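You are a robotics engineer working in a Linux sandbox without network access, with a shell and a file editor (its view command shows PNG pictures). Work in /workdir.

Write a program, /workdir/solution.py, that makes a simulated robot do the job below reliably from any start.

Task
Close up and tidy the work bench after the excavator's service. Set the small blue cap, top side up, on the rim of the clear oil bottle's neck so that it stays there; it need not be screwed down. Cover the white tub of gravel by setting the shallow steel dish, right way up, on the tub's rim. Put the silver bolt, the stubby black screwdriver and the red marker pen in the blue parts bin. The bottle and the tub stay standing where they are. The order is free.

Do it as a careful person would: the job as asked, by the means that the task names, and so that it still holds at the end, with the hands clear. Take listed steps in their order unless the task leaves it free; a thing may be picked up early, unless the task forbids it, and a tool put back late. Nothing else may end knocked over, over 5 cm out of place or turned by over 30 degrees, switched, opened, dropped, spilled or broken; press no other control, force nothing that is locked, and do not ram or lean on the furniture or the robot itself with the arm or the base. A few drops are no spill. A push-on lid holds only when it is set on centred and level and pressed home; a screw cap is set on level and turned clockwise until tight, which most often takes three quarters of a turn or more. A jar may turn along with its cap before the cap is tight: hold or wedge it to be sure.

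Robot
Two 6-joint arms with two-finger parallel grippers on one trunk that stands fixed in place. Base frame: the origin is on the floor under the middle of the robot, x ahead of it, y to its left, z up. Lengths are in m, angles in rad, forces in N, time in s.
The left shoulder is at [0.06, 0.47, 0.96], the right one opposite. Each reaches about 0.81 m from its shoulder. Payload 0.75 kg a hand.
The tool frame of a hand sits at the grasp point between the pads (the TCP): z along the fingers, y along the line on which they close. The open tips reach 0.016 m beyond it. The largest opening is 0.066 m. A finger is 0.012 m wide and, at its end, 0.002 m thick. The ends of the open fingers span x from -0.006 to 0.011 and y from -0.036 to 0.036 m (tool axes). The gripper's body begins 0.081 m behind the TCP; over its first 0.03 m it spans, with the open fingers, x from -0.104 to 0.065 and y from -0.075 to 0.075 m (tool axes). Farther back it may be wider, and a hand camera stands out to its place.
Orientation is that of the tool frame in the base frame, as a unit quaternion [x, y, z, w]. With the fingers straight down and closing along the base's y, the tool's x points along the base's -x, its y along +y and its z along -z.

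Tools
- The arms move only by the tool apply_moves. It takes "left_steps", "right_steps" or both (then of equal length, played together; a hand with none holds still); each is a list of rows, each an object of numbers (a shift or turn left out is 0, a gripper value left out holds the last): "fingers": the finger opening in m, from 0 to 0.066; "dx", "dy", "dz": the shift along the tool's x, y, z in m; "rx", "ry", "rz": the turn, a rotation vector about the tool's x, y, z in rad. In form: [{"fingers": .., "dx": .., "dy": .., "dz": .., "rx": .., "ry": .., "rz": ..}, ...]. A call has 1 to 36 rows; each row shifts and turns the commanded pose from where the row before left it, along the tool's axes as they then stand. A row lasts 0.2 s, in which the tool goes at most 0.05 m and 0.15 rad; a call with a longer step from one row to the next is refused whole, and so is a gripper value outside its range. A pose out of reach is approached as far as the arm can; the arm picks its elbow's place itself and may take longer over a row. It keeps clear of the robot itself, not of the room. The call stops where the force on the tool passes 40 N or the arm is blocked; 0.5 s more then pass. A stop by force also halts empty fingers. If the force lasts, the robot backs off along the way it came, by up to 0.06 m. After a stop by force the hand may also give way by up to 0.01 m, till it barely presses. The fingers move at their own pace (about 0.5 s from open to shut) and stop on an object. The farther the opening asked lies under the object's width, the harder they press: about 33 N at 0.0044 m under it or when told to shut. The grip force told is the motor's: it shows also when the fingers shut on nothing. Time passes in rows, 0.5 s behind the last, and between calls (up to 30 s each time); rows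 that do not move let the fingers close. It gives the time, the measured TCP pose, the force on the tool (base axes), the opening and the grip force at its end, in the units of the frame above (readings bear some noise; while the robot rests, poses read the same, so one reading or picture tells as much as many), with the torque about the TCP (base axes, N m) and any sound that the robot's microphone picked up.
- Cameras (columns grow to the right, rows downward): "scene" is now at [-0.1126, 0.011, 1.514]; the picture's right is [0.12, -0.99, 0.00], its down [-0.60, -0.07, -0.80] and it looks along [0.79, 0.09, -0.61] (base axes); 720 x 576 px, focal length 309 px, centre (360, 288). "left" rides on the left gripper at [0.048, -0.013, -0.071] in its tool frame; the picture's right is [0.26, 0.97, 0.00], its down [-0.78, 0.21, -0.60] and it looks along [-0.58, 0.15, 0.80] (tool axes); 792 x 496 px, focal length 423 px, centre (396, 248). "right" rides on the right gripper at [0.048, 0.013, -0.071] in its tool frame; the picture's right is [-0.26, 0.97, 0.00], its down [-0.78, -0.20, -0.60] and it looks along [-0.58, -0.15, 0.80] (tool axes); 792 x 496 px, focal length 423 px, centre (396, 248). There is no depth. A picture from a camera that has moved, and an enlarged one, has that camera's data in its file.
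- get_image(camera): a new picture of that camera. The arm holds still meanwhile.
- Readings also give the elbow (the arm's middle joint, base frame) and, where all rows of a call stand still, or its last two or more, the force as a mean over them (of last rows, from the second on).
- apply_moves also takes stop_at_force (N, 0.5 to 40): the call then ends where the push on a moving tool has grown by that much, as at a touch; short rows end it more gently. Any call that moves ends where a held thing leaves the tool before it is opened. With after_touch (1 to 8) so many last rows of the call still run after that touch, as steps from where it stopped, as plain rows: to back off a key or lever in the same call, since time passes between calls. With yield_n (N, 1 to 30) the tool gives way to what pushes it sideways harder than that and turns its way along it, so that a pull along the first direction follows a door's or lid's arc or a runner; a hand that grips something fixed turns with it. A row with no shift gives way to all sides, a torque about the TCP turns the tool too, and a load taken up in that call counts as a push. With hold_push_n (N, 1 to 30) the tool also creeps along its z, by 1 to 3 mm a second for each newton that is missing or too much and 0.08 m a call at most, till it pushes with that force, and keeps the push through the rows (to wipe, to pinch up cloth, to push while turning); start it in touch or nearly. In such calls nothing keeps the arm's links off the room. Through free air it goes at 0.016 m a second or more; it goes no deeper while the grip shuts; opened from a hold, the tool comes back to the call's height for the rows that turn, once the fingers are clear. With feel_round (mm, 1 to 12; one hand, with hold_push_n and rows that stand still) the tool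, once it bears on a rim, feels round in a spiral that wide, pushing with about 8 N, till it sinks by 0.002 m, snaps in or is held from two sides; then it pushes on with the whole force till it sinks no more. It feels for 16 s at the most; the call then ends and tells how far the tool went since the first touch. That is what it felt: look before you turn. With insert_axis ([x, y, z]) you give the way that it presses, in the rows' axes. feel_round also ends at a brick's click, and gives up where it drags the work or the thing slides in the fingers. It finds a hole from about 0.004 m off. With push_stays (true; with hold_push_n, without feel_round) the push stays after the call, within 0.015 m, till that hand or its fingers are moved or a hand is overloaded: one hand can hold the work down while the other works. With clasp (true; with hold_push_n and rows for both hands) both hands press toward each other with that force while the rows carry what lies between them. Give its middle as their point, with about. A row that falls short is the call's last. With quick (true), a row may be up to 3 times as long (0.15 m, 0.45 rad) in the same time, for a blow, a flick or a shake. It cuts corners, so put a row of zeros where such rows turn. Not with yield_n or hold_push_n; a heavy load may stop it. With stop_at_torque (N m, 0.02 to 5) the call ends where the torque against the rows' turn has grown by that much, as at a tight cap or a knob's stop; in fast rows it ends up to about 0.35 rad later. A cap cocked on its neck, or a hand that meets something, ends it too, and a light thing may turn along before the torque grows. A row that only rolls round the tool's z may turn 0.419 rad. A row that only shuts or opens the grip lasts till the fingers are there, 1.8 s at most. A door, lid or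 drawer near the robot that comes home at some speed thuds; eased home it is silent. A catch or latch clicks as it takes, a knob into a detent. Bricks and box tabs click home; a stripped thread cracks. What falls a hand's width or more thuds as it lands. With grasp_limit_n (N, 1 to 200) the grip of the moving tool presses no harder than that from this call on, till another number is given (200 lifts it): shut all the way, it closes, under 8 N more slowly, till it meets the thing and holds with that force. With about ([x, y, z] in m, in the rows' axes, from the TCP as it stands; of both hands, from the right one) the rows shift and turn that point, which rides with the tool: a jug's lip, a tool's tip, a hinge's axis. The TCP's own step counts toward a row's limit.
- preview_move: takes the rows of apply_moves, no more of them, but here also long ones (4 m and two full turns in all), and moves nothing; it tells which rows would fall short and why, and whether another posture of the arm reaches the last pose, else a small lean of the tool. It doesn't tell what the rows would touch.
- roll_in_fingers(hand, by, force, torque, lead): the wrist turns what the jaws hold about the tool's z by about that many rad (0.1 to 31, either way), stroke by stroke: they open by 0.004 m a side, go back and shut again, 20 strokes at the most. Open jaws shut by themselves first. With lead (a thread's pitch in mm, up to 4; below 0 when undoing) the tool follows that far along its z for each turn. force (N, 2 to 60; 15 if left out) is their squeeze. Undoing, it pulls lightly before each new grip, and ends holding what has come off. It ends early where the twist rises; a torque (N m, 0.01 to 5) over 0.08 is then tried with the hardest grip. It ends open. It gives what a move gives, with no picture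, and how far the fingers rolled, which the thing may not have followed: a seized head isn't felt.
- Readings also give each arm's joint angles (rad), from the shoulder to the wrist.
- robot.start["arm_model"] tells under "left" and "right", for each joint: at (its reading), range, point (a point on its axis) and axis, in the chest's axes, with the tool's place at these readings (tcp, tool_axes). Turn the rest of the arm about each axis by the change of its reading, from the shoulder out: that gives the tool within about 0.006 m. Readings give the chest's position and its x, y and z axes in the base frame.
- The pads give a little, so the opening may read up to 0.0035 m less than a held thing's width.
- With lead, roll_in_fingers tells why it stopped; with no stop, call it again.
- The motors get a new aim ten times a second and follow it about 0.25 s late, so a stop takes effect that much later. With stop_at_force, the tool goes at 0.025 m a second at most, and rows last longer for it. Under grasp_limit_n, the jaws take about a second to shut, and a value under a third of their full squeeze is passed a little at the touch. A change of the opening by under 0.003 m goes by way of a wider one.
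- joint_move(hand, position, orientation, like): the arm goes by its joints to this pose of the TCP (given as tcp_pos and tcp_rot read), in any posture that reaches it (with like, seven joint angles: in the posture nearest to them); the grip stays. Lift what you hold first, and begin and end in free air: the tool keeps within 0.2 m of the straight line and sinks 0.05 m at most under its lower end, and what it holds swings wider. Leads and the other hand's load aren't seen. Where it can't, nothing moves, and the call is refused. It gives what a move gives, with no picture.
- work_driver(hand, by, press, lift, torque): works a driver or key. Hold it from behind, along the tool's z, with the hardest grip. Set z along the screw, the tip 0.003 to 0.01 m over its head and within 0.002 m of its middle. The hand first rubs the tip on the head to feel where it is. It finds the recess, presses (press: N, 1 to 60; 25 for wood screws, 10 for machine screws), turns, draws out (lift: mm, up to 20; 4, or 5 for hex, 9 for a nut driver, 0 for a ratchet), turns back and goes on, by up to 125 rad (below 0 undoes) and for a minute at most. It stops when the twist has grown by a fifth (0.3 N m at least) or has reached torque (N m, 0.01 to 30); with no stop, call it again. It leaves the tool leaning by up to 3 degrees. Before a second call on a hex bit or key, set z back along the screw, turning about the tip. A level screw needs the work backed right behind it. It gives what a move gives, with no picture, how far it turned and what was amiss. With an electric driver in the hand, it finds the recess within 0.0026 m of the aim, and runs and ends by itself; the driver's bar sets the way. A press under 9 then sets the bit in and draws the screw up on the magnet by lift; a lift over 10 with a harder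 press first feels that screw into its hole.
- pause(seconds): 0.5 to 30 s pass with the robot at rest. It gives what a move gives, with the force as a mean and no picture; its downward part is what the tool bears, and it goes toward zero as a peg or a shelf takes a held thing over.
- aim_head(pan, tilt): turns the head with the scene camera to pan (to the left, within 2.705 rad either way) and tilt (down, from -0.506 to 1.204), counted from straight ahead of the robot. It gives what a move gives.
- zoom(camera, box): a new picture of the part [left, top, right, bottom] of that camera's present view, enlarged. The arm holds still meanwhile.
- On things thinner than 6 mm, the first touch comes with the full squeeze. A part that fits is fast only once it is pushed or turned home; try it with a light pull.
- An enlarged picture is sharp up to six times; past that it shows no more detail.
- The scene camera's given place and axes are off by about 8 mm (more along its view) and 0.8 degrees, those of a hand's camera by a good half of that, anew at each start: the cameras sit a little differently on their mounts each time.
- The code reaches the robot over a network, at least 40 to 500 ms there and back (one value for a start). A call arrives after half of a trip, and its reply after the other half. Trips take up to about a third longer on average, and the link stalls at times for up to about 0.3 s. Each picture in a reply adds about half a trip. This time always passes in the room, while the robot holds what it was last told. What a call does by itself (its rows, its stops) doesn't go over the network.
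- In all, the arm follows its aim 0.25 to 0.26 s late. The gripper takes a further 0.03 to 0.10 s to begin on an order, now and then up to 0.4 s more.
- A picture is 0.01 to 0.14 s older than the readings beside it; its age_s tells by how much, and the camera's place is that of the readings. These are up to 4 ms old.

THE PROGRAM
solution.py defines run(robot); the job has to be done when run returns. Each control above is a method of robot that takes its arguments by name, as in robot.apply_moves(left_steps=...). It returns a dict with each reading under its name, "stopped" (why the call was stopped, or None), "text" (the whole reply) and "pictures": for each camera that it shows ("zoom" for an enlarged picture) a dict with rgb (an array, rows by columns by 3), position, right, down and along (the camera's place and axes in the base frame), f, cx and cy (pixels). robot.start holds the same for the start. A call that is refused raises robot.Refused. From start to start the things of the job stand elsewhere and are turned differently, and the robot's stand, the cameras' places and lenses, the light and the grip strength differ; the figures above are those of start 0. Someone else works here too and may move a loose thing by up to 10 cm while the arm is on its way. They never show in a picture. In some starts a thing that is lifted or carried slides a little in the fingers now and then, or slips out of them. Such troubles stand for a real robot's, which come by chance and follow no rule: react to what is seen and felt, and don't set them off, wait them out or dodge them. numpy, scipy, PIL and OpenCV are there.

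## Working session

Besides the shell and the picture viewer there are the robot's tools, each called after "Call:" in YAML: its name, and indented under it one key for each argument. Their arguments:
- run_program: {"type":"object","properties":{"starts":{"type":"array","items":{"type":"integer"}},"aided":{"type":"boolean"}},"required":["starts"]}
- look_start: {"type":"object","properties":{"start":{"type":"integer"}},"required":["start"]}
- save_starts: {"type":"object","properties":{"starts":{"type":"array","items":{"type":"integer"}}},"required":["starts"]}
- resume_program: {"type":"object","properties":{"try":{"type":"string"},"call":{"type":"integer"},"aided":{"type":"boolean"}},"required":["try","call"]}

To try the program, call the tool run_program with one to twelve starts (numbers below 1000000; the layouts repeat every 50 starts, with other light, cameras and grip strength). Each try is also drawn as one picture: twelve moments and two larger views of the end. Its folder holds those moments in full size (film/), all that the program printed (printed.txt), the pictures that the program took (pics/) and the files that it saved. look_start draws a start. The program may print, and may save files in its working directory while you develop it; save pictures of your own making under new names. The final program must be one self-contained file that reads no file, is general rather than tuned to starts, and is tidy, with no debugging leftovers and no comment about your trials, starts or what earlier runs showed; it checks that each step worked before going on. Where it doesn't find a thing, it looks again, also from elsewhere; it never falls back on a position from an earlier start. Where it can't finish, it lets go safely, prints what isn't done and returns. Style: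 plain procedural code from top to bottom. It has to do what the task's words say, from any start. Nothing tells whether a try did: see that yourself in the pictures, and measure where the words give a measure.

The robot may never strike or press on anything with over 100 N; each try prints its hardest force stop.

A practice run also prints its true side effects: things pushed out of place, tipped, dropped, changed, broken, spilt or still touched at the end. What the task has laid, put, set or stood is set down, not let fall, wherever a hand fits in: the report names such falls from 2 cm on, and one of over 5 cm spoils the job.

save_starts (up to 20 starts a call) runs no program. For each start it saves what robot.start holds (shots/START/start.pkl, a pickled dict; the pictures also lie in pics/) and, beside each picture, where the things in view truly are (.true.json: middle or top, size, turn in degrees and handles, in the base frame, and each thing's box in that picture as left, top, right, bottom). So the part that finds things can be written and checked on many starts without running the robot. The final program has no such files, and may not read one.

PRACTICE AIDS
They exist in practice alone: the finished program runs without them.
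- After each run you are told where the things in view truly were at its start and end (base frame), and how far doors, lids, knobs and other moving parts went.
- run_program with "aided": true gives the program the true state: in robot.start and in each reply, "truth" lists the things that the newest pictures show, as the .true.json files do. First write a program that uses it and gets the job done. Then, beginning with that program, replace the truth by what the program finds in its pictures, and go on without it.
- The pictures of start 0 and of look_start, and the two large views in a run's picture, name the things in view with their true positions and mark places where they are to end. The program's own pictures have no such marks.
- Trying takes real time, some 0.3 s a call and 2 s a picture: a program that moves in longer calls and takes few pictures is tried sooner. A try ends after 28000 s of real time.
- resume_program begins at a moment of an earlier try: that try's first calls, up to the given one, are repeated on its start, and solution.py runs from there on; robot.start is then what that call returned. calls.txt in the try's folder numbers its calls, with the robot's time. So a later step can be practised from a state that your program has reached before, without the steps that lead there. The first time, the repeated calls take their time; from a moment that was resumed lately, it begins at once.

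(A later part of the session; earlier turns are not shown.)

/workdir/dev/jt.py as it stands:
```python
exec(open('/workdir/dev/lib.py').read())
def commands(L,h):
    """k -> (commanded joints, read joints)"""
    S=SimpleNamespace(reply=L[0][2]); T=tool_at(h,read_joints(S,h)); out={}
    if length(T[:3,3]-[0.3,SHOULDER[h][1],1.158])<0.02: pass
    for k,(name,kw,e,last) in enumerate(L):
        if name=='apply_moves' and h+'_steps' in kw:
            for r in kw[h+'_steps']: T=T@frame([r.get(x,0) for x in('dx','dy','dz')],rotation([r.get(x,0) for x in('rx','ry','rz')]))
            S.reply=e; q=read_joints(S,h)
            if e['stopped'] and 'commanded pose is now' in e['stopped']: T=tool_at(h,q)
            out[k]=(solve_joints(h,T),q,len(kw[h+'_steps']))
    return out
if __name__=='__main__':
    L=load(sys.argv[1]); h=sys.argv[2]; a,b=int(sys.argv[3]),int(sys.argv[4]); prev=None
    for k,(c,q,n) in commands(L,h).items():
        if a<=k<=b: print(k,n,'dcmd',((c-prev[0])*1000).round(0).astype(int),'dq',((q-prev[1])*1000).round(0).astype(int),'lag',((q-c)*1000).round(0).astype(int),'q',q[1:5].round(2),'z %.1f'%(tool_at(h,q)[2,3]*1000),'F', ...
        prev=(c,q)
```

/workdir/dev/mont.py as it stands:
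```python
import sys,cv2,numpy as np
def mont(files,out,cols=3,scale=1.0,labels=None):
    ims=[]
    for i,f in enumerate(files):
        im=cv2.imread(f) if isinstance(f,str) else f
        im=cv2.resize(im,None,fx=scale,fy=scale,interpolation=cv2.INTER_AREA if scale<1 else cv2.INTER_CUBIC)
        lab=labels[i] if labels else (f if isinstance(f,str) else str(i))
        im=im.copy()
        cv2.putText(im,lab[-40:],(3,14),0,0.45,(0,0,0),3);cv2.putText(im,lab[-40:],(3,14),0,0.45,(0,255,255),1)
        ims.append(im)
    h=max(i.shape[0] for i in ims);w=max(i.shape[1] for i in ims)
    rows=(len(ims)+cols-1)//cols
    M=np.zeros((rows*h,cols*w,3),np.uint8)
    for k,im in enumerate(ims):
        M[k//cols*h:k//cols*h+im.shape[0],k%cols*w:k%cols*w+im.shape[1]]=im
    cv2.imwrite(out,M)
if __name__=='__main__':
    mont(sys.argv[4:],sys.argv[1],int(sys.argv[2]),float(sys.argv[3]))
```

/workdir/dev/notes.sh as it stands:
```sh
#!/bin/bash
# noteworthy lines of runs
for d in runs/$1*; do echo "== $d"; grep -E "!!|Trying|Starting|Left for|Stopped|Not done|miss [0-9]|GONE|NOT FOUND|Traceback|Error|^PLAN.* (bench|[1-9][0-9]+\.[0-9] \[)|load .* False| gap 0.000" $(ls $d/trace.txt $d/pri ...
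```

Call:
run_program:
  starts: [100,101,103,104,105,106,107,108,109,110,111,112]
  aided: true

```text
start 100: the program ran to its end; ended at 402 s after 273 calls; force stops 0; side effects: none; picture: runs/024_start100/film.png
truly, at the start (base frame, m): lid middle [0.54, -0.4, 0.908], turned -90.0 degrees; bottle of hydraulic oil middle [0.448, -0.296, 0.994], turned 173.0 degrees; steel parts dish middle [0.652, 0.054, 0.921], turned -89.0 degrees; tub of model gravel middle [0.409, -0.094, 0.943], turned -33.0 degrees; marker pen middle [0.444, 0.399, 0.909], turned 176.0 degrees; parts bin middle [0.457, 0.252, 0.962], turned 91.0 degrees; stubby screwdriver middle [0.472, 0.115, 0.916], turned -47.0 degrees; bolt middle [0.413, 0.034, 0.909], turned 6.0 degrees; kitchen scale tare button middle [0.634, 0.455, 0.919], slid to -0.0 (shut 0.0, open 0.002)
truly, at the end (base frame, m): lid middle [0.45, -0.295, 1.086], turned -118.0 degrees; bottle of hydraulic oil middle [0.45, -0.295, 0.994], turned 173.0 degrees; steel parts dish middle [0.411, -0.096, 0.996], turned -86.0 degrees; tub of model gravel middle [0.409, -0.094, 0.943], turned -33.0 degrees; marker pen middle [0.464, 0.254, 0.913], turned 72.0 degrees; parts bin middle [0.457, 0.252, 0.962], turned 91.0 degrees; stubby screwdriver middle [0.503, 0.24, 0.92], turned -87.0 degrees
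truly, parts that move: kitchen scale tare button slides from 0 (shut) to 2 (open) mm: -0 at the start, -0 to -0 on the way, -0 at the end; left bench drawer slides from 0 (shut) to 340 (open) mm: 0 at the start, 0 to 0 on the way, 0 at the end; charger start key slides from 0 (shut) to 2 (open) mm: -0 at the start, -0 to -0 on the way, -0 at the end; right bench drawer slides from 0 (shut) to 340 (open) mm: 0 at the start, 0 to 0 on the way, 0 at the end; oil flow dial turns from -120 (shut) to 120 (open) degrees: 0 at the start, 0 to 0 on the way, 0 at the end; transmitter power switch slides from -12 (shut) to 0 (open) mm: -0 at the start, -0 to -0 on the way, -0 at the end; right stick sideways turns from 0 (shut) to 25 (open) degrees: -0 at the start, -0 to -0 on the way, -0 at the end; right stick turns from 0 (shut) to 25 (open) degrees: 0 at the start, 0 to 0 on the way, 0 at the end
All done.

start 101: the program ran to its end; ended at 505 s after 324 calls; force stops 0; side effects: none; picture: runs/024_start101/film.png
truly, at the start (base frame, m): lid middle [0.49, -0.45, 0.908], turned -90.0 degrees; bottle of hydraulic oil middle [0.603, -0.368, 0.994], turned 33.0 degrees; steel parts dish middle [0.581, 0.005, 0.921], turned 115.0 degrees; tub of model gravel middle [0.408, -0.178, 0.943], turned -103.0 degrees; marker pen middle [0.365, 0.429, 0.909], turned -33.0 degrees; parts bin middle [0.434, 0.236, 0.962], turned 77.0 degrees; stubby screwdriver middle [0.339, 0.068, 0.916], turned -106.0 degrees; bolt middle [0.415, -0.063, 0.909], turned -122.0 degrees; kitchen scale tare button middle [0.584, 0.405, 0.919], slid to -0.0 (shut 0.0, open 0.002); right bench drawer middle [0.468, -0.32, 0.789], slid to 0.0 (shut 0.0, open 0.34);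 kitchen scale middle [0.67, 0.46, 0.909], turned -90.0 degrees
truly, at the end (base frame, m): lid middle [0.603, -0.368, 1.086], turned -90.0 degrees; bottle of hydraulic oil middle [0.603, -0.368, 0.994], turned 33.0 degrees; steel parts dish middle [0.403, -0.178, 0.996], turned 32.0 degrees; tub of model gravel middle [0.408, -0.178, 0.943], turned -103.0 degrees; marker pen middle [0.454, 0.235, 0.913], turned 43.0 degrees; parts bin middle [0.434, 0.236, 0.962], turned 77.0 degrees; stubby screwdriver middle [0.477, 0.219, 0.926], turned 93.0 degrees; bolt middle [0.408, 0.265, 0.913], turned 108.0 degrees; kitchen scale tare button middle [0.584, 0.405, 0.919], slid to -0.0 (shut 0.0, open 0.002)
truly, parts that move: kitchen scale tare button slides from 0 (shut) to 2 (open) mm: -0 at the start, -0 to -0 on the way, -0 at the end; right bench drawer slides from 0 (shut) to 340 (open) mm: 0 at the start, 0 to 0 on the way, 0 at the end; left bench drawer slides from 0 (shut) to 340 (open) mm: 0 at the start, 0 to 0 on the way, 0 at the end; charger start key slides from 0 (shut) to 2 (open) mm: -0 at the start, -0 to -0 on the way, -0 at the end; oil flow dial turns from -120 (shut) to 120 (open) degrees: 0 at the start, 0 to 0 on the way, 0 at the end; transmitter power switch slides from -12 (shut) to 0 (open) mm: -0 at the start, -0 to -0 on the way, -0 at the end; right stick sideways turns from 0 (shut) to 25 (open) degrees: -0 at the start, -0 to -0 on the way, -0 at the end; left stick sideways turns from 0 (shut) to 25 (open) degrees: -0 at the start, -0 to -0 on the way, -0 at the end
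All done.

start 103: the program ran to its end; ended at 429 s after 294 calls; force stops 0; side effects: none; picture: runs/024_start103/film.png
truly, at the start (base frame, m): lid middle [0.44, -0.4, 0.908], turned -90.0 degrees; bottle of hydraulic oil middle [0.532, -0.3, 0.994], turned 35.0 degrees; steel parts dish middle [0.52, 0.06, 0.921], turned -90.0 degrees; tub of model gravel middle [0.493, -0.106, 0.943], turned -25.0 degrees; marker pen middle [0.428, 0.427, 0.909], turned -103.0 degrees; parts bin middle [0.388, 0.248, 0.962], turned 94.0 degrees; stubby screwdriver middle [0.365, 0.046, 0.916], turned 59.0 degrees; bolt middle [0.304, -0.029, 0.909], turned 178.0 degrees; kitchen scale tare button middle [0.534, 0.455, 0.919], slid to -0.0 (shut 0.0, open 0.002); kitchen scale middle [0.62, 0.51, 0.909], turned -90.0 degrees; left bench drawer middle [0.418, 0.315, 0.789], slid to 0.0 (shut 0.0, open 0.34); right bench drawer middle [0.418, -0.27, 0.789], slid to 0.0 (shut 0.0, open 0.34)
truly, at the end (base frame, m): lid middle [0.534, -0.302, 1.086], turned -78.0 degrees; bottle of hydraulic oil middle [0.534, -0.302, 0.994], turned 36.0 degrees; steel parts dish middle [0.492, -0.108, 0.996], turned -108.0 degrees; tub of model gravel middle [0.493, -0.106, 0.943], turned -25.0 degrees; marker pen middle [0.389, 0.251, 0.913], turned 128.0 degrees; parts bin middle [0.388, 0.248, 0.962], turned 94.0 degrees; stubby screwdriver middle [0.352, 0.242, 0.92], turned 102.0 degrees; bolt middle [0.442, 0.273, 0.912], turned -89.0 degrees; kitchen scale tare button middle [0.534, 0.455, 0.919], slid to -0.0 (shut 0.0, open 0.002); kitchen scale middle [0.62, 0.51, 0.909], turned -90.0 degrees
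truly, parts that move: kitchen scale tare button slides from 0 (shut) to 2 (open) mm: -0 at the start, -0 to -0 on the way, -0 at the end; left bench drawer slides from 0 (shut) to 340 (open) mm: 0 at the start, 0 to 0 on the way, 0 at the end; right bench drawer slides from 0 (shut) to 340 (open) mm: 0 at the start, 0 to 0 on the way, 0 at the end; charger start key slides from 0 (shut) to 2 (open) mm: -0 at the start, -0 to -0 on the way, -0 at the end; oil flow dial turns from -120 (shut) to 120 (open) degrees: 0 at the start, 0 to 0 on the way, 0 at the end; transmitter power switch slides from -12 (shut) to 0 (open) mm: -0 at the start, -0 to -0 on the way, -0 at the end; right stick turns from 0 (shut) to 25 (open) degrees: 0 at the start, 0 to 0 on the way, 0 at the end; left stick turns from 0 (shut) to 25 (open) degrees: 0 at the start, 0 to 0 on the way, 0 at the end
All done.

start 104: the program ran to its end; ended at 489 s after 287 calls; force stops 0; side effects: none; picture: runs/024_start104/film.png
truly, at the start (base frame, m): lid middle [0.49, -0.35, 0.908], turned -90.0 degrees; bottle of hydraulic oil middle [0.335, -0.176, 0.994], turned 46.0 degrees; steel parts dish middle [0.57, 0.11, 0.921], turned -90.0 degrees; tub of model gravel middle [0.503, -0.077, 0.943], turned 114.0 degrees; marker pen middle [0.433, 0.487, 0.909], turned 151.0 degrees; parts bin middle [0.438, 0.299, 0.962], turned -85.0 degrees; stubby screwdriver middle [0.35, 0.151, 0.916], turned 76.0 degrees; bolt middle [0.356, 0.021, 0.909], turned -88.0 degrees
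truly, at the end (base frame, m): lid middle [0.336, -0.176, 1.086], turned -58.0 degrees; bottle of hydraulic oil middle [0.336, -0.176, 0.994], turned 46.0 degrees; steel parts dish middle [0.499, -0.071, 0.996], turned -161.0 degrees; tub of model gravel middle [0.503, -0.077, 0.943], turned 114.0 degrees; marker pen middle [0.459, 0.304, 0.913], turned 132.0 degrees; parts bin middle [0.438, 0.299, 0.962], turned -85.0 degrees; stubby screwdriver middle [0.405, 0.294, 0.92], turned 102.0 degrees; left bench drawer middle [0.468, 0.365, 0.789], slid to 0.0 (shut 0.0, open 0.34)
truly, parts that move: left bench drawer slides from 0 (shut) to 340 (open) mm: 0 at the start, 0 to 0 on the way, 0 at the end; kitchen scale tare button slides from 0 (shut) to 2 (open) mm: -0 at the start, -0 to -0 on the way, -0 at the end; charger start key slides from 0 (shut) to 2 (open) mm: -0 at the start, -0 to -0 on the way, -0 at the end; oil flow dial turns from -120 (shut) to 120 (open) degrees: 0 at the start, 0 to 0 on the way, 0 at the end; transmitter power switch slides from -12 (shut) to 0 (open) mm: -0 at the start, -0 to -0 on the way, -0 at the end; right stick turns from 0 (shut) to 25 (open) degrees: 0 at the start, 0 to 0 on the way, 0 at the end; right bench drawer slides from 0 (shut) to 340 (open) mm: 0 at the start, 0 to 0 on the way, 0 at the end; right stick sideways turns from 0 (shut) to 25 (open) degrees: -0 at the start, -0 to -0 on the way, -0 at the end
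All done.

start 105: the program ran to its end; ended at 416 s after 296 calls; force stops 0; side effects: none; picture: runs/024_start105/film.png
truly, at the start (base frame, m): lid middle [0.54, -0.45, 0.908], turned -90.0 degrees; bottle of hydraulic oil middle [0.42, -0.379, 0.994], turned 154.0 degrees; steel parts dish middle [0.62, 0.01, 0.921], turned -90.0 degrees; tub of model gravel middle [0.58, -0.171, 0.943], turned -50.0 degrees; marker pen middle [0.416, 0.358, 0.909], turned -174.0 degrees; parts bin middle [0.576, 0.228, 0.962], turned -87.0 degrees; stubby screwdriver middle [0.474, 0.091, 0.916], turned -165.0 degrees; bolt middle [0.467, -0.014, 0.909], turned -100.0 degrees; kitchen scale tare button middle [0.634, 0.405, 0.919], slid to -0.0 (shut 0.0, open 0.002)
truly, at the end (base frame, m): lid middle [0.422, -0.379, 1.086], turned -149.0 degrees; bottle of hydraulic oil middle [0.422, -0.379, 0.994], turned 154.0 degrees; steel parts dish middle [0.582, -0.169, 0.996], turned -153.0 degrees; tub of model gravel middle [0.58, -0.171, 0.943], turned -50.0 degrees; marker pen middle [0.53, 0.225, 0.913], turned 123.0 degrees; parts bin middle [0.576, 0.228, 0.962], turned -87.0 degrees; stubby screwdriver middle [0.568, 0.225, 0.925], turned -109.0 degrees; bolt middle [0.62, 0.198, 0.913], turned -56.0 degrees
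truly, parts that move: kitchen scale tare button slides from 0 (shut) to 2 (open) mm: -0 at the start, -0 to -0 on the way, -0 at the end; left bench drawer slides from 0 (shut) to 340 (open) mm: 0 at the start, 0 to 0 on the way, 0 at the end; charger start key slides from 0 (shut) to 2 (open) mm: -0 at the start, -0 to -0 on the way, -0 at the end; right bench drawer slides from 0 (shut) to 340 (open) mm: 0 at the start, 0 to 0 on the way, 0 at the end; oil flow dial turns from -120 (shut) to 120 (open) degrees: 0 at the start, 0 to 0 on the way, 0 at the end; right stick turns from 0 (shut) to 25 (open) degrees: 0 at the start, 0 to 0 on the way, 0 at the end; right stick sideways turns from 0 (shut) to 25 (open) degrees: -0 at the start, -0 to -0 on the way, -0 at the end; right track lever turns from 0 (shut) to 25 (open) degrees: 0 at the start, 0 to 0 on the way, 0 at the end
All done.

start 106: the program ran to its end; ended at 559 s after 297 calls; force stops 0; side effects: none; picture: runs/024_start106/film.png
truly, at the start (base frame, m): lid middle [0.49, -0.4, 0.908], turned -90.0 degrees; bottle of hydraulic oil middle [0.44, -0.235, 0.994], turned -74.0 degrees; steel parts dish middle [0.559, 0.066, 0.921], turned -72.0 degrees; tub of model gravel middle [0.49, -0.1, 0.943], turned -90.0 degrees; marker pen middle [0.399, 0.557, 0.909], turned -24.0 degrees; parts bin middle [0.427, 0.358, 0.962], turned -164.0 degrees; stubby screwdriver middle [0.393, 0.015, 0.916], turned 103.0 degrees; bolt middle [0.321, 0.032, 0.909], turned -97.0 degrees; left bench drawer middle [0.468, 0.315, 0.789], slid to 0.0 (shut 0.0, open 0.34); kitchen scale middle [0.67, 0.51, 0.909], turned -90.0 degrees
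truly, at the end (base frame, m): lid middle [0.441, -0.236, 1.086], turned -67.0 degrees; bottle of hydraulic oil middle [0.441, -0.236, 0.994], turned -74.0 degrees; steel parts dish middle [0.488, -0.092, 0.996], turned -141.0 degrees; tub of model gravel middle [0.49, -0.1, 0.943], turned -90.0 degrees; parts bin middle [0.426, 0.358, 0.962], turned -164.0 degrees
truly, parts that move: left bench drawer slides from 0 (shut) to 340 (open) mm: 0 at the start, 0 to 0 on the way, 0 at the end; kitchen scale tare button slides from 0 (shut) to 2 (open) mm: -0 at the start, -0 to -0 on the way, -0 at the end; charger start key slides from 0 (shut) to 2 (open) mm: -0 at the start, -0 to -0 on the way, -0 at the end; right bench drawer slides from 0 (shut) to 340 (open) mm: 0 at the start, 0 to 0 on the way, 0 at the end; oil flow dial turns from -120 (shut) to 120 (open) degrees: 0 at the start, 0 to 0 on the way, 0 at the end; transmitter power switch slides from -12 (shut) to 0 (open) mm: -0 at the start, -0 to -0 on the way, -0 at the end; right stick turns from 0 (shut) to 25 (open) degrees: 0 at the start, 0 to 0 on the way, 0 at the end; right stick sideways turns from 0 (shut) to 25 (open) degrees: -0 at the start, -0 to -0 on the way, -0 at the end
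All done.

start 107: the program ran to its end; ended at 692 s after 380 calls; force stops 0; side effects: none; picture: runs/024_start107/film.png
truly, at the start (base frame, m): lid middle [0.44, -0.4, 0.908], turned -90.0 degrees; bottle of hydraulic oil middle [0.38, -0.22, 0.994], turned 8.0 degrees; steel parts dish middle [0.51, 0.06, 0.921], turned -90.0 degrees; tub of model gravel middle [0.493, -0.089, 0.943], turned -4.0 degrees; marker pen middle [0.418, 0.507, 0.909], turned -143.0 degrees; parts bin middle [0.435, 0.292, 0.962], turned -88.0 degrees; stubby screwdriver middle [0.29, 0.123, 0.916], turned 110.0 degrees; bolt middle [0.331, -0.051, 0.909], turned -138.0 degrees; kitchen scale tare button middle [0.534, 0.455, 0.919], slid to -0.0 (shut 0.0, open 0.002); kitchen scale middle [0.62, 0.51, 0.909], turned -90.0 degrees; left bench drawer middle [0.418, 0.315, 0.789], slid to 0.0 (shut 0.0, open 0.34); right bench drawer middle [0.418, -0.27, 0.789], slid to 0.0 (shut 0.0, open 0.34)
truly, at the end (base frame, m): lid middle [0.38, -0.22, 1.086], turned -69.0 degrees; bottle of hydraulic oil middle [0.38, -0.22, 0.994], turned 8.0 degrees; steel parts dish middle [0.499, -0.068, 1.002], turned -157.0 degrees; tub of model gravel middle [0.497, -0.085, 0.942], turned -2.0 degrees; marker pen middle [0.455, 0.285, 0.913], turned -50.0 degrees; parts bin middle [0.435, 0.292, 0.962], turned -88.0 degrees; stubby screwdriver middle [0.401, 0.283, 0.92], turned 92.0 degrees; bolt middle [0.363, 0.315, 0.911], turned -95.0 degrees; kitchen scale tare button middle [0.534, 0.455, 0.919], slid to -0.0 (shut 0.0, open 0.002); kitchen scale middle [0.62, 0.51, 0.909], turned -90.0 degrees; left bench drawer middle [0.418, 0.315, 0.789], slid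 to 0.0 (shut 0.0, open 0.34)
truly, parts that move: kitchen scale tare button slides from 0 (shut) to 2 (open) mm: -0 at the start, -0 to -0 on the way, -0 at the end; left bench drawer slides from 0 (shut) to 340 (open) mm: 0 at the start, 0 to 0 on the way, 0 at the end; right bench drawer slides from 0 (shut) to 340 (open) mm: 0 at the start, 0 to 0 on the way, 0 at the end; charger start key slides from 0 (shut) to 2 (open) mm: -0 at the start, -0 to -0 on the way, -0 at the end; oil flow dial turns from -120 (shut) to 120 (open) degrees: 0 at the start, 0 to 0 on the way, 0 at the end; transmitter power switch slides from -12 (shut) to 0 (open) mm: -0 at the start, -0 to -0 on the way, -0 at the end; right stick turns from 0 (shut) to 25 (open) degrees: 0 at the start, 0 to 0 on the way, 0 at the end; left stick turns from 0 (shut) to 25 (open) degrees: 0 at the start, 0 to 0 on the way, 0 at the end
Starting over: the marker is not where it was.
Starting over: the dish has slipped out of the fingers.
Left for later: the tub is nowhere to be seen.
Left for later: the tub is nowhere to be seen.
Left for later: the tub is nowhere to be seen.
Not done: the dish is not at the tub.

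start 108: the program ran to its end; ended at 395 s after 275 calls; force stops 0; side effects: none; picture: runs/024_start108/film.png
truly, at the start (base frame, m): lid middle [0.49, -0.25, 0.908], turned -90.0 degrees; bottle of hydraulic oil middle [0.461, -0.097, 0.994], turned 78.0 degrees; steel parts dish middle [0.592, 0.199, 0.921], turned -176.0 degrees; tub of model gravel middle [0.544, 0.036, 0.943], turned 82.0 degrees; marker pen middle [0.354, 0.449, 0.909], turned -77.0 degrees; parts bin middle [0.562, 0.404, 0.962], turned 72.0 degrees; stubby screwdriver middle [0.324, 0.227, 0.916], turned 98.0 degrees; bolt middle [0.434, 0.17, 0.909], turned -115.0 degrees
truly, at the end (base frame, m): lid middle [0.461, -0.097, 1.086], turned -74.0 degrees; bottle of hydraulic oil middle [0.461, -0.097, 0.994], turned 78.0 degrees; steel parts dish middle [0.546, 0.036, 0.996], turned 147.0 degrees; tub of model gravel middle [0.544, 0.036, 0.943], turned 82.0 degrees; parts bin middle [0.562, 0.404, 0.962], turned 72.0 degrees; stubby screwdriver middle [0.597, 0.399, 0.92], turned -119.0 degrees; left bench drawer middle [0.468, 0.465, 0.789], slid to 0.0 (shut 0.0, open 0.34)
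truly, parts that move: left bench drawer slides from 0 (shut) to 340 (open) mm: 0 at the start, 0 to 0 on the way, 0 at the end; kitchen scale tare button slides from 0 (shut) to 2 (open) mm: -0 at the start, -0 to -0 on the way, -0 at the end; right bench drawer slides from 0 (shut) to 340 (open) mm: 0 at the start, 0 to 0 on the way, 0 at the end; charger start key slides from 0 (shut) to 2 (open) mm: -0 at the start, -0 to -0 on the way, -0 at the end; oil flow dial turns from -120 (shut) to 120 (open) degrees: 0 at the start, 0 to 0 on the way, 0 at the end; right stick turns from 0 (shut) to 25 (open) degrees: 0 at the start, 0 to 0 on the way, 0 at the end; transmitter power switch slides from -12 (shut) to 0 (open) mm: -0 at the start, -0 to -0 on the way, -0 at the end; right stick sideways turns from 0 (shut) to 25 (open) degrees: -0 at the start, -0 to -0 on the way, -0 at the end
All done.

start 109: the program ran to its end; ended at 509 s after 346 calls; force stops 0; side effects: none; picture: runs/024_start109/film.png
truly, at the start (base frame, m): lid middle [0.49, -0.55, 0.908], turned -90.0 degrees; bottle of hydraulic oil middle [0.529, -0.434, 0.994], turned -85.0 degrees; steel parts dish middle [0.57, -0.09, 0.921], turned -90.0 degrees; tub of model gravel middle [0.43, -0.298, 0.943], turned -105.0 degrees; marker pen middle [0.367, 0.395, 0.909], turned 82.0 degrees; parts bin middle [0.486, 0.146, 0.962], turned 91.0 degrees; stubby screwdriver middle [0.341, 0.008, 0.916], turned -17.0 degrees; bolt middle [0.366, -0.187, 0.909], turned 164.0 degrees
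truly, at the end (base frame, m): lid middle [0.53, -0.434, 1.086], turned -96.0 degrees; bottle of hydraulic oil middle [0.53, -0.434, 0.994], turned -85.0 degrees; steel parts dish middle [0.431, -0.299, 0.996], turned -101.0 degrees; tub of model gravel middle [0.43, -0.298, 0.943], turned -105.0 degrees; marker pen middle [0.477, 0.148, 0.913], turned 56.0 degrees; parts bin middle [0.486, 0.146, 0.962], turned 91.0 degrees; stubby screwdriver middle [0.539, 0.138, 0.92], turned 73.0 degrees; bolt middle [0.45, 0.176, 0.913], turned -66.0 degrees; kitchen scale tare button middle [0.584, 0.305, 0.919], slid to -0.0 (shut 0.0, open 0.002); right bench drawer middle [0.468, -0.42, 0.789], slid to 0.0 (shut 0.0, open 0.34)
truly, parts that move: right bench drawer slides from 0 (shut) to 340 (open) mm: 0 at the start, 0 to 0 on the way, 0 at the end; kitchen scale tare button slides from 0 (shut) to 2 (open) mm: -0 at the start, -0 to -0 on the way, -0 at the end; left bench drawer slides from 0 (shut) to 340 (open) mm: 0 at the start, 0 to 0 on the way, 0 at the end; charger start key slides from 0 (shut) to 2 (open) mm: -0 at the start, -0 to -0 on the way, -0 at the end; oil flow dial turns from -120 (shut) to 120 (open) degrees: 0 at the start, 0 to 0 on the way, 0 at the end; right stick sideways turns from 0 (shut) to 25 (open) degrees: -0 at the start, -0 to -0 on the way, -0 at the end; left track lever turns from 0 (shut) to 25 (open) degrees: 0 at the start, 0 to 0 on the way, 0 at the end; transmitter power switch slides from -12 (shut) to 0 (open) mm: -0 at the start, -0 to -0 on the way, -0 at the end
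All done.

start 110: the program ran to its end; ended at 547 s after 318 calls; force stops 0; side effects: none; picture: runs/024_start110/film.png
truly, at the start (base frame, m): lid middle [0.44, -0.4, 0.908], turned -90.0 degrees; bottle of hydraulic oil middle [0.335, -0.212, 0.994], turned 82.0 degrees; steel parts dish middle [0.525, 0.064, 0.921], turned -8.0 degrees; tub of model gravel middle [0.49, -0.13, 0.943], turned -80.0 degrees; marker pen middle [0.33, 0.498, 0.909], turned 151.0 degrees; parts bin middle [0.538, 0.304, 0.962], turned 89.0 degrees; stubby screwdriver middle [0.351, 0.079, 0.916], turned -160.0 degrees; bolt middle [0.335, -0.051, 0.909], turned -90.0 degrees; kitchen scale tare button middle [0.534, 0.455, 0.919], slid to -0.0 (shut 0.0, open 0.002); kitchen scale middle [0.62, 0.51, 0.909], turned -90.0 degrees; left bench drawer middle [0.418, 0.315, 0.789], slid to 0.0 (shut 0.0, open 0.34); right bench drawer middle [0.418, -0.27, 0.789], slid to 0.0 (shut 0.0, open 0.34)
truly, at the end (base frame, m): lid middle [0.335, -0.212, 1.086], turned -58.0 degrees; bottle of hydraulic oil middle [0.335, -0.212, 0.994], turned 82.0 degrees; steel parts dish middle [0.488, -0.131, 0.996], turned 80.0 degrees; tub of model gravel middle [0.49, -0.13, 0.943], turned -80.0 degrees; marker pen middle [0.524, 0.306, 0.913], turned 120.0 degrees; parts bin middle [0.538, 0.304, 0.962], turned 89.0 degrees; stubby screwdriver middle [0.567, 0.305, 0.92], turned -96.0 degrees; bolt middle [0.609, 0.275, 0.912], turned -104.0 degrees; kitchen scale middle [0.62, 0.51, 0.909], turned -90.0 degrees; left bench drawer middle [0.418, 0.315, 0.789], slid to 0.0 (shut 0.0, open 0.34)
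truly, parts that move: kitchen scale tare button slides from 0 (shut) to 2 (open) mm: -0 at the start, -0 to -0 on the way, -0 at the end; left bench drawer slides from 0 (shut) to 340 (open) mm: 0 at the start, 0 to 0 on the way, 0 at the end; right bench drawer slides from 0 (shut) to 340 (open) mm: 0 at the start, 0 to 0 on the way, 0 at the end; charger start key slides from 0 (shut) to 2 (open) mm: -0 at the start, -0 to -0 on the way, -0 at the end; oil flow dial turns from -120 (shut) to 120 (open) degrees: 0 at the start, 0 to 0 on the way, 0 at the end; transmitter power switch slides from -12 (shut) to 0 (open) mm: -0 at the start, -0 to -0 on the way, -0 at the end; right stick turns from 0 (shut) to 25 (open) degrees: 0 at the start, 0 to 0 on the way, 0 at the end; left stick turns from 0 (shut) to 25 (open) degrees: 0 at the start, 0 to 0 on the way, 0 at the end
All done.

start 111: the program ran to its end; ended at 536 s after 334 calls; force stops 0; side effects: none; picture: runs/024_start111/film.png
truly, at the start (base frame, m): lid middle [0.54, -0.45, 0.908], turned -90.0 degrees; bottle of hydraulic oil middle [0.451, -0.294, 0.994], turned 51.0 degrees; steel parts dish middle [0.62, 0.01, 0.921], turned -90.0 degrees; tub of model gravel middle [0.598, -0.226, 0.943], turned 165.0 degrees; marker pen middle [0.409, 0.33, 0.909], turned 92.0 degrees; parts bin middle [0.57, 0.219, 0.962], turned -73.0 degrees; stubby screwdriver middle [0.41, 0.06, 0.916], turned -178.0 degrees; bolt middle [0.423, -0.062, 0.909], turned -66.0 degrees; kitchen scale tare button middle [0.634, 0.405, 0.919], slid to -0.0 (shut 0.0, open 0.002)
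truly, at the end (base frame, m): lid middle [0.453, -0.295, 1.086], turned -69.0 degrees; bottle of hydraulic oil middle [0.453, -0.295, 0.994], turned 51.0 degrees; steel parts dish middle [0.592, -0.228, 0.996], turned -167.0 degrees; tub of model gravel middle [0.593, -0.226, 0.943], turned 170.0 degrees; marker pen middle [0.527, 0.203, 0.913], turned -39.0 degrees; parts bin middle [0.57, 0.219, 0.962], turned -73.0 degrees; stubby screwdriver middle [0.615, 0.23, 0.92], turned 121.0 degrees; bolt middle [0.574, 0.243, 0.911], turned 107.0 degrees; kitchen scale tare button middle [0.634, 0.405, 0.919], slid to -0.0 (shut 0.0, open 0.002)
truly, parts that move: kitchen scale tare button slides from 0 (shut) to 2 (open) mm: -0 at the start, -0 to -0 on the way, -0 at the end; left bench drawer slides from 0 (shut) to 340 (open) mm: 0 at the start, 0 to 0 on the way, 0 at the end; charger start key slides from 0 (shut) to 2 (open) mm: -0 at the start, -0 to -0 on the way, -0 at the end; right bench drawer slides from 0 (shut) to 340 (open) mm: 0 at the start, 0 to 0 on the way, 0 at the end; oil flow dial turns from -120 (shut) to 120 (open) degrees: 0 at the start, 0 to 0 on the way, 0 at the end; left stick sideways turns from 0 (shut) to 25 (open) degrees: -0 at the start, -0 to -0 on the way, -0 at the end; right stick turns from 0 (shut) to 25 (open) degrees: 0 at the start, 0 to 0 on the way, 0 at the end; right stick sideways turns from 0 (shut) to 25 (open) degrees: -0 at the start, -0 to -0 on the way, -0 at the end
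All done.

start 112: the program ran to its end; ended at 547 s after 319 calls; force stops 0; side effects: none; picture: runs/024_start112/film.png
truly, at the start (base frame, m): lid middle [0.49, -0.45, 0.908], turned -90.0 degrees; bottle of hydraulic oil middle [0.422, -0.384, 0.994], turned 9.0 degrees; steel parts dish middle [0.57, 0.01, 0.921], turned -90.0 degrees; tub of model gravel middle [0.441, -0.163, 0.943], turned -58.0 degrees; marker pen middle [0.392, 0.414, 0.909], turned 55.0 degrees; parts bin middle [0.511, 0.234, 0.962], turned -99.0 degrees; stubby screwdriver middle [0.344, 0.089, 0.916], turned -169.0 degrees; bolt middle [0.403, -0.042, 0.909], turned 172.0 degrees; kitchen scale tare button middle [0.584, 0.405, 0.919], slid to -0.0 (shut 0.0, open 0.002); right bench drawer middle [0.468, -0.32, 0.789], slid to 0.0 (shut 0.0, open 0.34); kitchen scale middle [0.67, 0.46, 0.909], turned -90.0 degrees
truly, at the end (base frame, m): lid middle [0.422, -0.384, 1.086], turned -152.0 degrees; bottle of hydraulic oil middle [0.422, -0.384, 0.994], turned 9.0 degrees; steel parts dish middle [0.44, -0.162, 0.996], turned -93.0 degrees; tub of model gravel middle [0.441, -0.163, 0.943], turned -58.0 degrees; marker pen middle [0.468, 0.239, 0.913], turned -61.0 degrees; parts bin middle [0.511, 0.234, 0.962], turned -99.0 degrees; stubby screwdriver middle [0.525, 0.234, 0.92], turned -98.0 degrees; bolt middle [0.569, 0.205, 0.913], turned 115.0 degrees
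truly, parts that move: kitchen scale tare button slides from 0 (shut) to 2 (open) mm: -0 at the start, -0 to -0 on the way, -0 at the end; right bench drawer slides from 0 (shut) to 340 (open) mm: 0 at the start, 0 to 0 on the way, 0 at the end; left bench drawer slides from 0 (shut) to 340 (open) mm: 0 at the start, 0 to 0 on the way, 0 at the end; charger start key slides from 0 (shut) to 2 (open) mm: -0 at the start, -0 to -0 on the way, -0 at the end; oil flow dial turns from -120 (shut) to 120 (open) degrees: 0 at the start, 0 to 0 on the way, 0 at the end; transmitter power switch slides from -12 (shut) to 0 (open) mm: -0 at the start, -0 to -0 on the way, -0 at the end; right stick turns from 0 (shut) to 25 (open) degrees: 0 at the start, 0 to 0 on the way, 0 at the end; right stick sideways turns from 0 (shut) to 25 (open) degrees: -0 at the start, -0 to -0 on the way, -0 at the end
Starting over: the bolt is not where it was.
All done.
```

```bash
cd /workdir; dev/notes.sh 024 | grep -vE "find (marker|cap) 1 None NOT|miss 1[0-9]$|load dish False|^PLAN"
```

```text
== runs/024_start100
== runs/024_start101
== runs/024_start103
== runs/024_start104
== runs/024_start105
== runs/024_start106
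== runs/024_start107
    46 expect marker left sc 0.16 sh 0.67 GONE err [29.3 44.9  0. ] yaw -1 tilt 0/0
Starting over: the marker is not where it was.
   !! call 219 stopped in row 6 (left hand): the held thing left the tool; the commanded pose is now the measured one []
Starting over: the dish has slipped out of the fingers.
   231 expect tub None sc 0.40 sh 1.00 GONE err [3.1 0.7 0.5] yaw 0 tilt 0/0
   231 find tub 1 None NOT FOUND
   231 find dish 1 None NOT FOUND
   255 find tub 10 left NOT FOUND
Left for later: the tub is nowhere to be seen.
   263 find tub 1 None NOT FOUND
   263 find dish 1 None NOT FOUND
   318 find tub 1 None NOT FOUND
   318 find dish 1 None NOT FOUND
   341 find tub 10 left NOT FOUND
Left for later: the tub is nowhere to be seen.
   349 find tub 1 None NOT FOUND
   349 find dish 1 None NOT FOUND
   372 find tub 10 left NOT FOUND
Left for later: the tub is nowhere to be seen.
   380 find tub 1 None NOT FOUND
   380 find dish 1 None NOT FOUND
Not done: the dish is not at the tub.
== runs/024_start108
== runs/024_start109
== runs/024_start110
== runs/024_start111
== runs/024_start112
   142 expect bolt left sc 0.06 sh 1.00 GONE err [-33.8 -46.3  -2.5] yaw 24 tilt 0/0
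Starting over: the bolt is not where it was.
```

```bash
cd /workdir && awk '/PLAN.*dish/{f=1} f' runs/024_start107/trace.txt | head -40 | cut -c1-220; sed -n 212,234p runs/024_start107/calls.txt | tr '\n' ';'; python3 dev/jt.py 024_start107/ left 214 223; ls runs/024_start107/pics | tail -5; cat dev/lib.py
```

```text
PLAN 200 dish left tub 1.8 [ 0.31  0.21  0.7   0.17  0.    0.    0.   -1.17  0.    0.    0.    0.  ] T[dish 0.510 0.060 0.921 yaw -90 tilt 0 @200]
   204 expect dish left sc 0.73 sh 0.70 there err [3.6 0.2 0. ] yaw 0 tilt 0/0
   205 aim [ 0.8 -0.3] above 43.9
   208 lower left 0.5 T[dish 0.510 0.060 0.921 yaw -90 tilt 0 @208] 
   209 aim [0.8 0.5] above 6.9
   210 expect dish left sc 0.68 sh 0.66 there err [3.9 0.  0. ] yaw 0 tilt 0/0
   213 lower left 0.5 T[dish 0.510 0.060 0.921 yaw -90 tilt 0 @213] 
   216 load dish True sc 0.69 sh 0.47 err [ 3.3 -0.   1.3] yaw 0 tilt 7/7 gap 0.0037 [-44.4  43.9  60.8]
   !! call 219 stopped in row 6 (left hand): the held thing left the tool; the commanded pose is now the measured one []
   219 gap 0.0 T[dish 0.499 -0.068 1.002 yaw -157 tilt 12 @219]
Starting over: the dish has slipped out of the fingers.
   221 let go T[dish 0.499 -0.068 1.002 yaw -157 tilt 12 @221] T[tub 0.497 -0.085 0.942 yaw -2 tilt 0 @221]
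   231 expect tub None sc 0.40 sh 1.00 GONE err [3.1 0.7 0.5] yaw 0 tilt 0/0
   231 find tub 1 None NOT FOUND T[tub 0.497 -0.085 0.942 yaw -2 tilt 0 @231] 0.40/1.00/0.8 | 0.33/1.00/0.2 | 0.30/1.00/0.3
   231 find dish 1 None NOT FOUND T[dish 0.499 -0.068 1.002 yaw -157 tilt 12 @231] 0.32/1.00/0.8 | 0.31/1.00/0.2 | 0.31/1.00/0.2
   231 find dish 0  NOT FOUND T[dish 0.499 -0.068 1.002 yaw -157 tilt 12 @231] 
   231 survey ['marker', 'screwdriver', 'bolt'] missing ['dish', 'tub'] cpu 102 MB 473 t 401.5
   255 find tub 10 left NOT FOUND T[tub 0.497 -0.085 0.942 yaw -2 tilt 0 @255] 0.53/1.00/0.7 | 0.43/0.39/0.9 | 0.46/0.14/0.7
Left for later: the tub is nowhere to be seen.
   263 find tub 1 None NOT FOUND T[tub 0.497 -0.085 0.942 yaw -2 tilt 0 @263] 0.40/1.00/0.8 | 0.33/1.00/0.2 | 0.30/1.00/0.3
   263 find tub 0  NOT FOUND T[tub 0.497 -0.085 0.942 yaw -2 tilt 0 @263] 
   263 find dish 1 None NOT FOUND T[dish 0.499 -0.068 1.002 yaw -157 tilt 12 @263] 0.33/1.00/0.8 | 0.31/1.00/0.2 | 0.31/1.00/0.2
   263 find dish 0  NOT FOUND T[dish 0.499 -0.068 1.002 yaw -157 tilt 12 @263] 
   263 survey ['marker', 'screwdriver', 'bolt'] missing ['dish', 'tub'] cpu 114 MB 473 t 468.2
PLAN 263 cap right bottle 0.2 [ 0.06 -0.87 -0.25  0.2   0.    0.    0.    0.47  0.    0.    0.    0.  ] T[cap 0.440 -0.400 0.908 yaw -90 tilt 0 @263]
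   267 expect cap right sc 0.80 sh 1.00 there err [4.4 0.3 0. ] yaw 0 tilt 0/0
   269 aim [ 0.4 -0.7] above 35.3
   273 lower left -1.0 T[cap 0.440 -0.400 0.908 yaw -90 tilt 0 @273] 
   273 aim [ 0.8 -0.6] above 7.0
   274 expect cap right sc 0.82 sh 1.00 there err [4.1 0.2 0. ] yaw 0 tilt 0/0
   277 lower left 0.5 T[cap 0.440 -0.400 0.908 yaw -90 tilt 0 @277] 
   280 load cap True sc 0.78 sh 1.00 err [4.  0.4 0.5] yaw 0 tilt 1/0 gap 0.0326 [ 7.5 -0.1 18. ]
   284 load cap True sc 0.73 sh 1.00 err [3.6 0.1 0.4] yaw 0 tilt 7/7 gap 0.0326 [ 7.3 -0.3 17.9]
   285 expect bottle None sc 0.76 sh 1.00 there err [3.9 0.  0. ] yaw 0 tilt 0/0
   285 aim [-0.2  0.5] above 41.0
   289 lower left 0.1 T[cap 0.377 -0.223 1.103 yaw -63 tilt 3 @289] T[bottle 0.380 -0.220 0.994 yaw 8 tilt 0 @289]
   289 aim [ 0.6 -0.2] above 8.1
   290 load cap True sc 0.76 sh 1.00 err [ 3.8 -0.7  0.5] yaw 0 tilt 2/3 gap 0.0326 [ 7.5 -0.1 18. ]
   290 neck sc 0.88 sh 0.56 [-0.4 -0.4  0.1]
   292 lower left 0.3 T[cap 0.379 -0.222 1.100 yaw -63 tilt 2 @292] T[bottle 0.380 -0.220 0.994 yaw 8 tilt 0 @292]
212 375.6 s apply_moves;213 376.8 s apply_moves;214 378.4 s apply_moves;215 380.1 s apply_moves;216 380.4 s get_image;217 385.6 s apply_moves;218 388.6 s apply_moves;219 390.7 s apply_moves;220 392.6 s apply_moves;221 394.4 s apply_moves;222 400.3 s apply_moves;223 401.5 s apply_moves;224 401.7 s zoom;225 402.1 s zoom;226 402.5 s zoom;227 402.9 s zoom;228 403.3 s zoom;229 403.7 s zoom;230 404.1 s zoom;231 404.5 s zoom;232 411.6 s apply_moves;233 413.0 s apply_moves;234 413.2 s get_image;214 3 dcmd [0 0 0 0 0 0] dq [ 1  0  0  2 -1 -5] lag [ 3  3 -3  8  0 -3] q [0.71 1.1  0.71 1.44] z 924.1 F [-1.7, 2.9, 4.1]
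215 5 dcmd [   1 -122   -1    0    0    0] dq [  0 -76   0  -7   6   7] lag [ 2 48 -3  0  6  3] q [0.63 1.1  0.7  1.45] z 963.2 F [5.6, -7.6, -6.4]
217 6 dcmd [   0 -172  -15   -1    1    1] dq [  -3 -170   -7   -4   -2    6] lag [-1 51  6 -3  4  8] q [0.46 1.09 0.69 1.45] z 1052.8 F [7.4, -11.3, -3.7]
218 11 dcmd [ 147  -73  -22 -510 -727 1200] dq [ 141  -78  -11 -487 -729 1187] lag [-7 45 17 21  1 -5] q [0.39 1.08 0.21 0.72] z 1132.9 F [14.1, -18.6, 2.1]
219 6 dcmd [  2 151  -4 -16  10  14] dq [  9 105 -21 -36   9  19] lag [0 0 0 0 0 0] q [0.49 1.06 0.17 0.73] z 1073.1 F [1.7, -1.9, -0.1]
220 3 dcmd [0 0 0 0 0 0] dq [ 0  0  0  4  1 -2] lag [ 0  0  0  4  1 -2] q [0.49 1.06 0.17 0.73] z 1073.2 F [6.1, -6.6, 2.7]
221 5 dcmd [  0 -86  -1  -1   1   0] dq [  0 -77  12   1  -5  -2] lag [-1  9 13  5 -5 -5] q [0.41 1.07 0.18 0.72] z 1118.2 F [15.8, -18.5, 6.4]
222 25 dcmd [  860  -707   392  -213  1284 -2092] dq [  899  -710   382  -247  1278 -2057] lag [ 38   6   3 -28 -11  31] q [-0.3   1.46 -0.07  2.  ] z 1185.0 F [12.0, 0.0, 9.1]
223 2 dcmd [-12  -5 -18  15  10  -5] dq [-3 -7 -5 11 12 -1] lag [ 47   4  16 -33  -9  35] q [-0.3   1.45 -0.06  2.01] z 1188.0 F [3.2, 2.1, -4.6]
420_zoom.png
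421_zoom.json
421_zoom.png
422_zoom.json
422_zoom.png
import sys,pickle,glob,json,os,re
sys.path.insert(0,'/workdir/dev')
from mont import mont
src=''.join(open(f).read() for f in sorted(glob.glob('/workdir/parts/p*.py')))
exec(compile(src,'parts','exec'),globals())
np.set_printoptions(suppress=True,linewidth=200,precision=4)
def load(run):
    L=pickle.load(open(glob.glob(f'/workdir/runs/{run}'+('' if run.endswith('/') else '*/')+'log.pkl')[0],'rb'))
    out=[];last=None
    for name,kw,e in L:
        if 'left_tcp_pos' in e: last=e
        out.append((name,kw,e,last))
    return out
def rgb(p): return p['rgb'] if p['rgb'].ndim==3 else cv2.imdecode(p['rgb'],1)
class Replay:
    def __init__(s,entries): s.e=list(entries)
    start=None
    def _next(s,**kw):
        e=s.e.pop(0)[2]
        return dict(e,pictures={c:dict(p,rgb=rgb(p)) for c,p in e['pictures'].items()})
    zoom=get_image=_next
def start_of(L):
    e=L[0][2]
    if e['pictures'].get('left') is None: e['pictures']=load('007')[0][2]['pictures']
    for p in e['pictures'].values(): p['rgb']=rgb(p)
    return e
def shot_at(S,L,k):
    S.robot=Replay([L[k]]); S.robot.start=start_of(L); S.reply=L[k][3]
    return hand_shot(S,L[k][1]['camera'])
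def scene_at(S,L,k):
    S.robot=Replay(L[k:k+8]); return scene_shot(S)
def bgr(a): return np.ascontiguousarray(np.clip(a,0,255).astype('u1')[...,::-1])
TN={'lid':'cap','bottle of hydraulic oil':'bottle','steel parts dish':'dish','tub of model gravel':'tub','marker pen':'marker','parts bin':'bin','stubby screwdriver':'screwdriver','bolt':'bolt'}
def truth_things(ts):
    return {TN[t['name']]:standing(*t['centre'][:2],np.radians(t['yaw']-(90 if t['name']=='parts bin' else 0)),t['foot_top_z'][0]) for t in ts if t['name'] in TN}
def layout(n):
    ts=[]
    for f in glob.glob(f'/workdir/shots/{n}/pics/*.true.json'): ts+=json.load(open(f))['things']
    return truth_things(ts)
def plot_layout(things,extra=None,sc=600):
    im=np.full((int(.65*sc),int(1.3*sc),3),255,'u1')
    px=lambda p:np.int32(np.c_[(0.68-p[:,1])*sc,(0.88-p[:,0])*sc])
    for h in HANDS:
        for r in (0.5,0.587,0.7): cv2.polylines(im,[px(heading(np.linspace(-1.6,1.6,60))*r+SHOULDER[h])],False,(220,220,220))
    for n,T in things.items():
        X,Y=np.meshgrid(np.arange(im.shape[1]),np.arange(im.shape[0]))
        P=np.stack([0.88-Y/sc,0.68-X/sc,0*X+T[2,3]+0.001],-1)
        im[np.min([beside(pr,T,P[...,:2]) for pr in PRISMS[n]],0)<=0.0005]=dict(bin=(200,0,0),marker=(0,0,255),screwdriver=(0,0,0),bolt=(0,150,0),cap=(255,100,0),dish=(150,150,150),tub=(200,220,200),bottle=(0,160,255))[n]
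        if n=='bin': cv2.polylines(im,[px(carry(T,np.array([[.113,-.07,0],[.113,.07,0]])))],False,(255,200,100),5)
    return im
def dataset(run):
    """S with scene, and list of (k, tag, shot, truth things)"""
    d=glob.glob(f'/workdir/runs/{run}'+('' if run.endswith('/') else '*/')+'log.pkl')[0][:-8]; L=load(run)
    S=SimpleNamespace(calibration=pickle.load(open(d+('/cal2.pkl' if run=='007' else '/cal.pkl'),'rb')),ties=[],fingertips=[],things={})
    k0=[i for i,e in enumerate(L) if e[0]=='zoom'][0]
    S.scene=scene_at(S,L,k0); out=[]; T={}
    for k,e in enumerate(L):
        T.update(truth_things(e[2].get('truth') or []))
        if k==k0+7: out.append((k,'scene',S.scene,dict(T)))
        if e[0]=='get_image': out.append((k,e[1].get('tag') or 'cal',shot_at(S,L,k),dict(T)))
    return S,out
RUNS=['009_start%d/'%n for n in range(4,16)]
def crop(S,shot,pts,size=200,pad=1.3):
    px=project(true_camera(S,shot),pts); c=(px.min(0)+px.max(0))/2; r=max(np.ptp(px,axis=0).max()*pad/2,20); s=size/2/r
    M=np.array([[s,0,size/2-c[0]*s],[0,s,size/2-c[1]*s]])
    return cv2.warpAffine(bgr(shot.rgb),M,(size,size),flags=cv2.INTER_CUBIC),M
def overlay(S,shot,name,pose,size=300,pad=1.4,pts=None,view=None):
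    pts=carry(pose,surface_points(name) if pts is None else pts)
    im,M=crop(S,shot,pts,size,pad); cam=true_camera(S,shot); view=view or sight(S,shot)
    points,normals,offsets,prof=edge_profiles(view,name,pose,2*STEP[name])
    px=project(cam,carry(pose,points))@M[:,:2].T+M[:,2]
    for p,v in zip(px,prof[len(offsets)//2]):
        cv2.circle(im,tuple(np.int32(np.clip(p,-1e4,1e4)*8)),9,(255,0,255) if np.isnan(v) else (0,int(255*min(1,2*v)),int(255*min(1,2-2*v))),-1,cv2.LINE_AA,3)
    return im
def yaw_of(T): return np.arctan2(T[1,0],T[0,0])
def perr(name,P,T):
    a=(yaw_of(P)-yaw_of(T)+np.pi)%(2*np.pi)-np.pi if name in RODS+('bin',) else 0
    return np.r_[1000*(P-T)[:2,3],np.degrees(a)]
```

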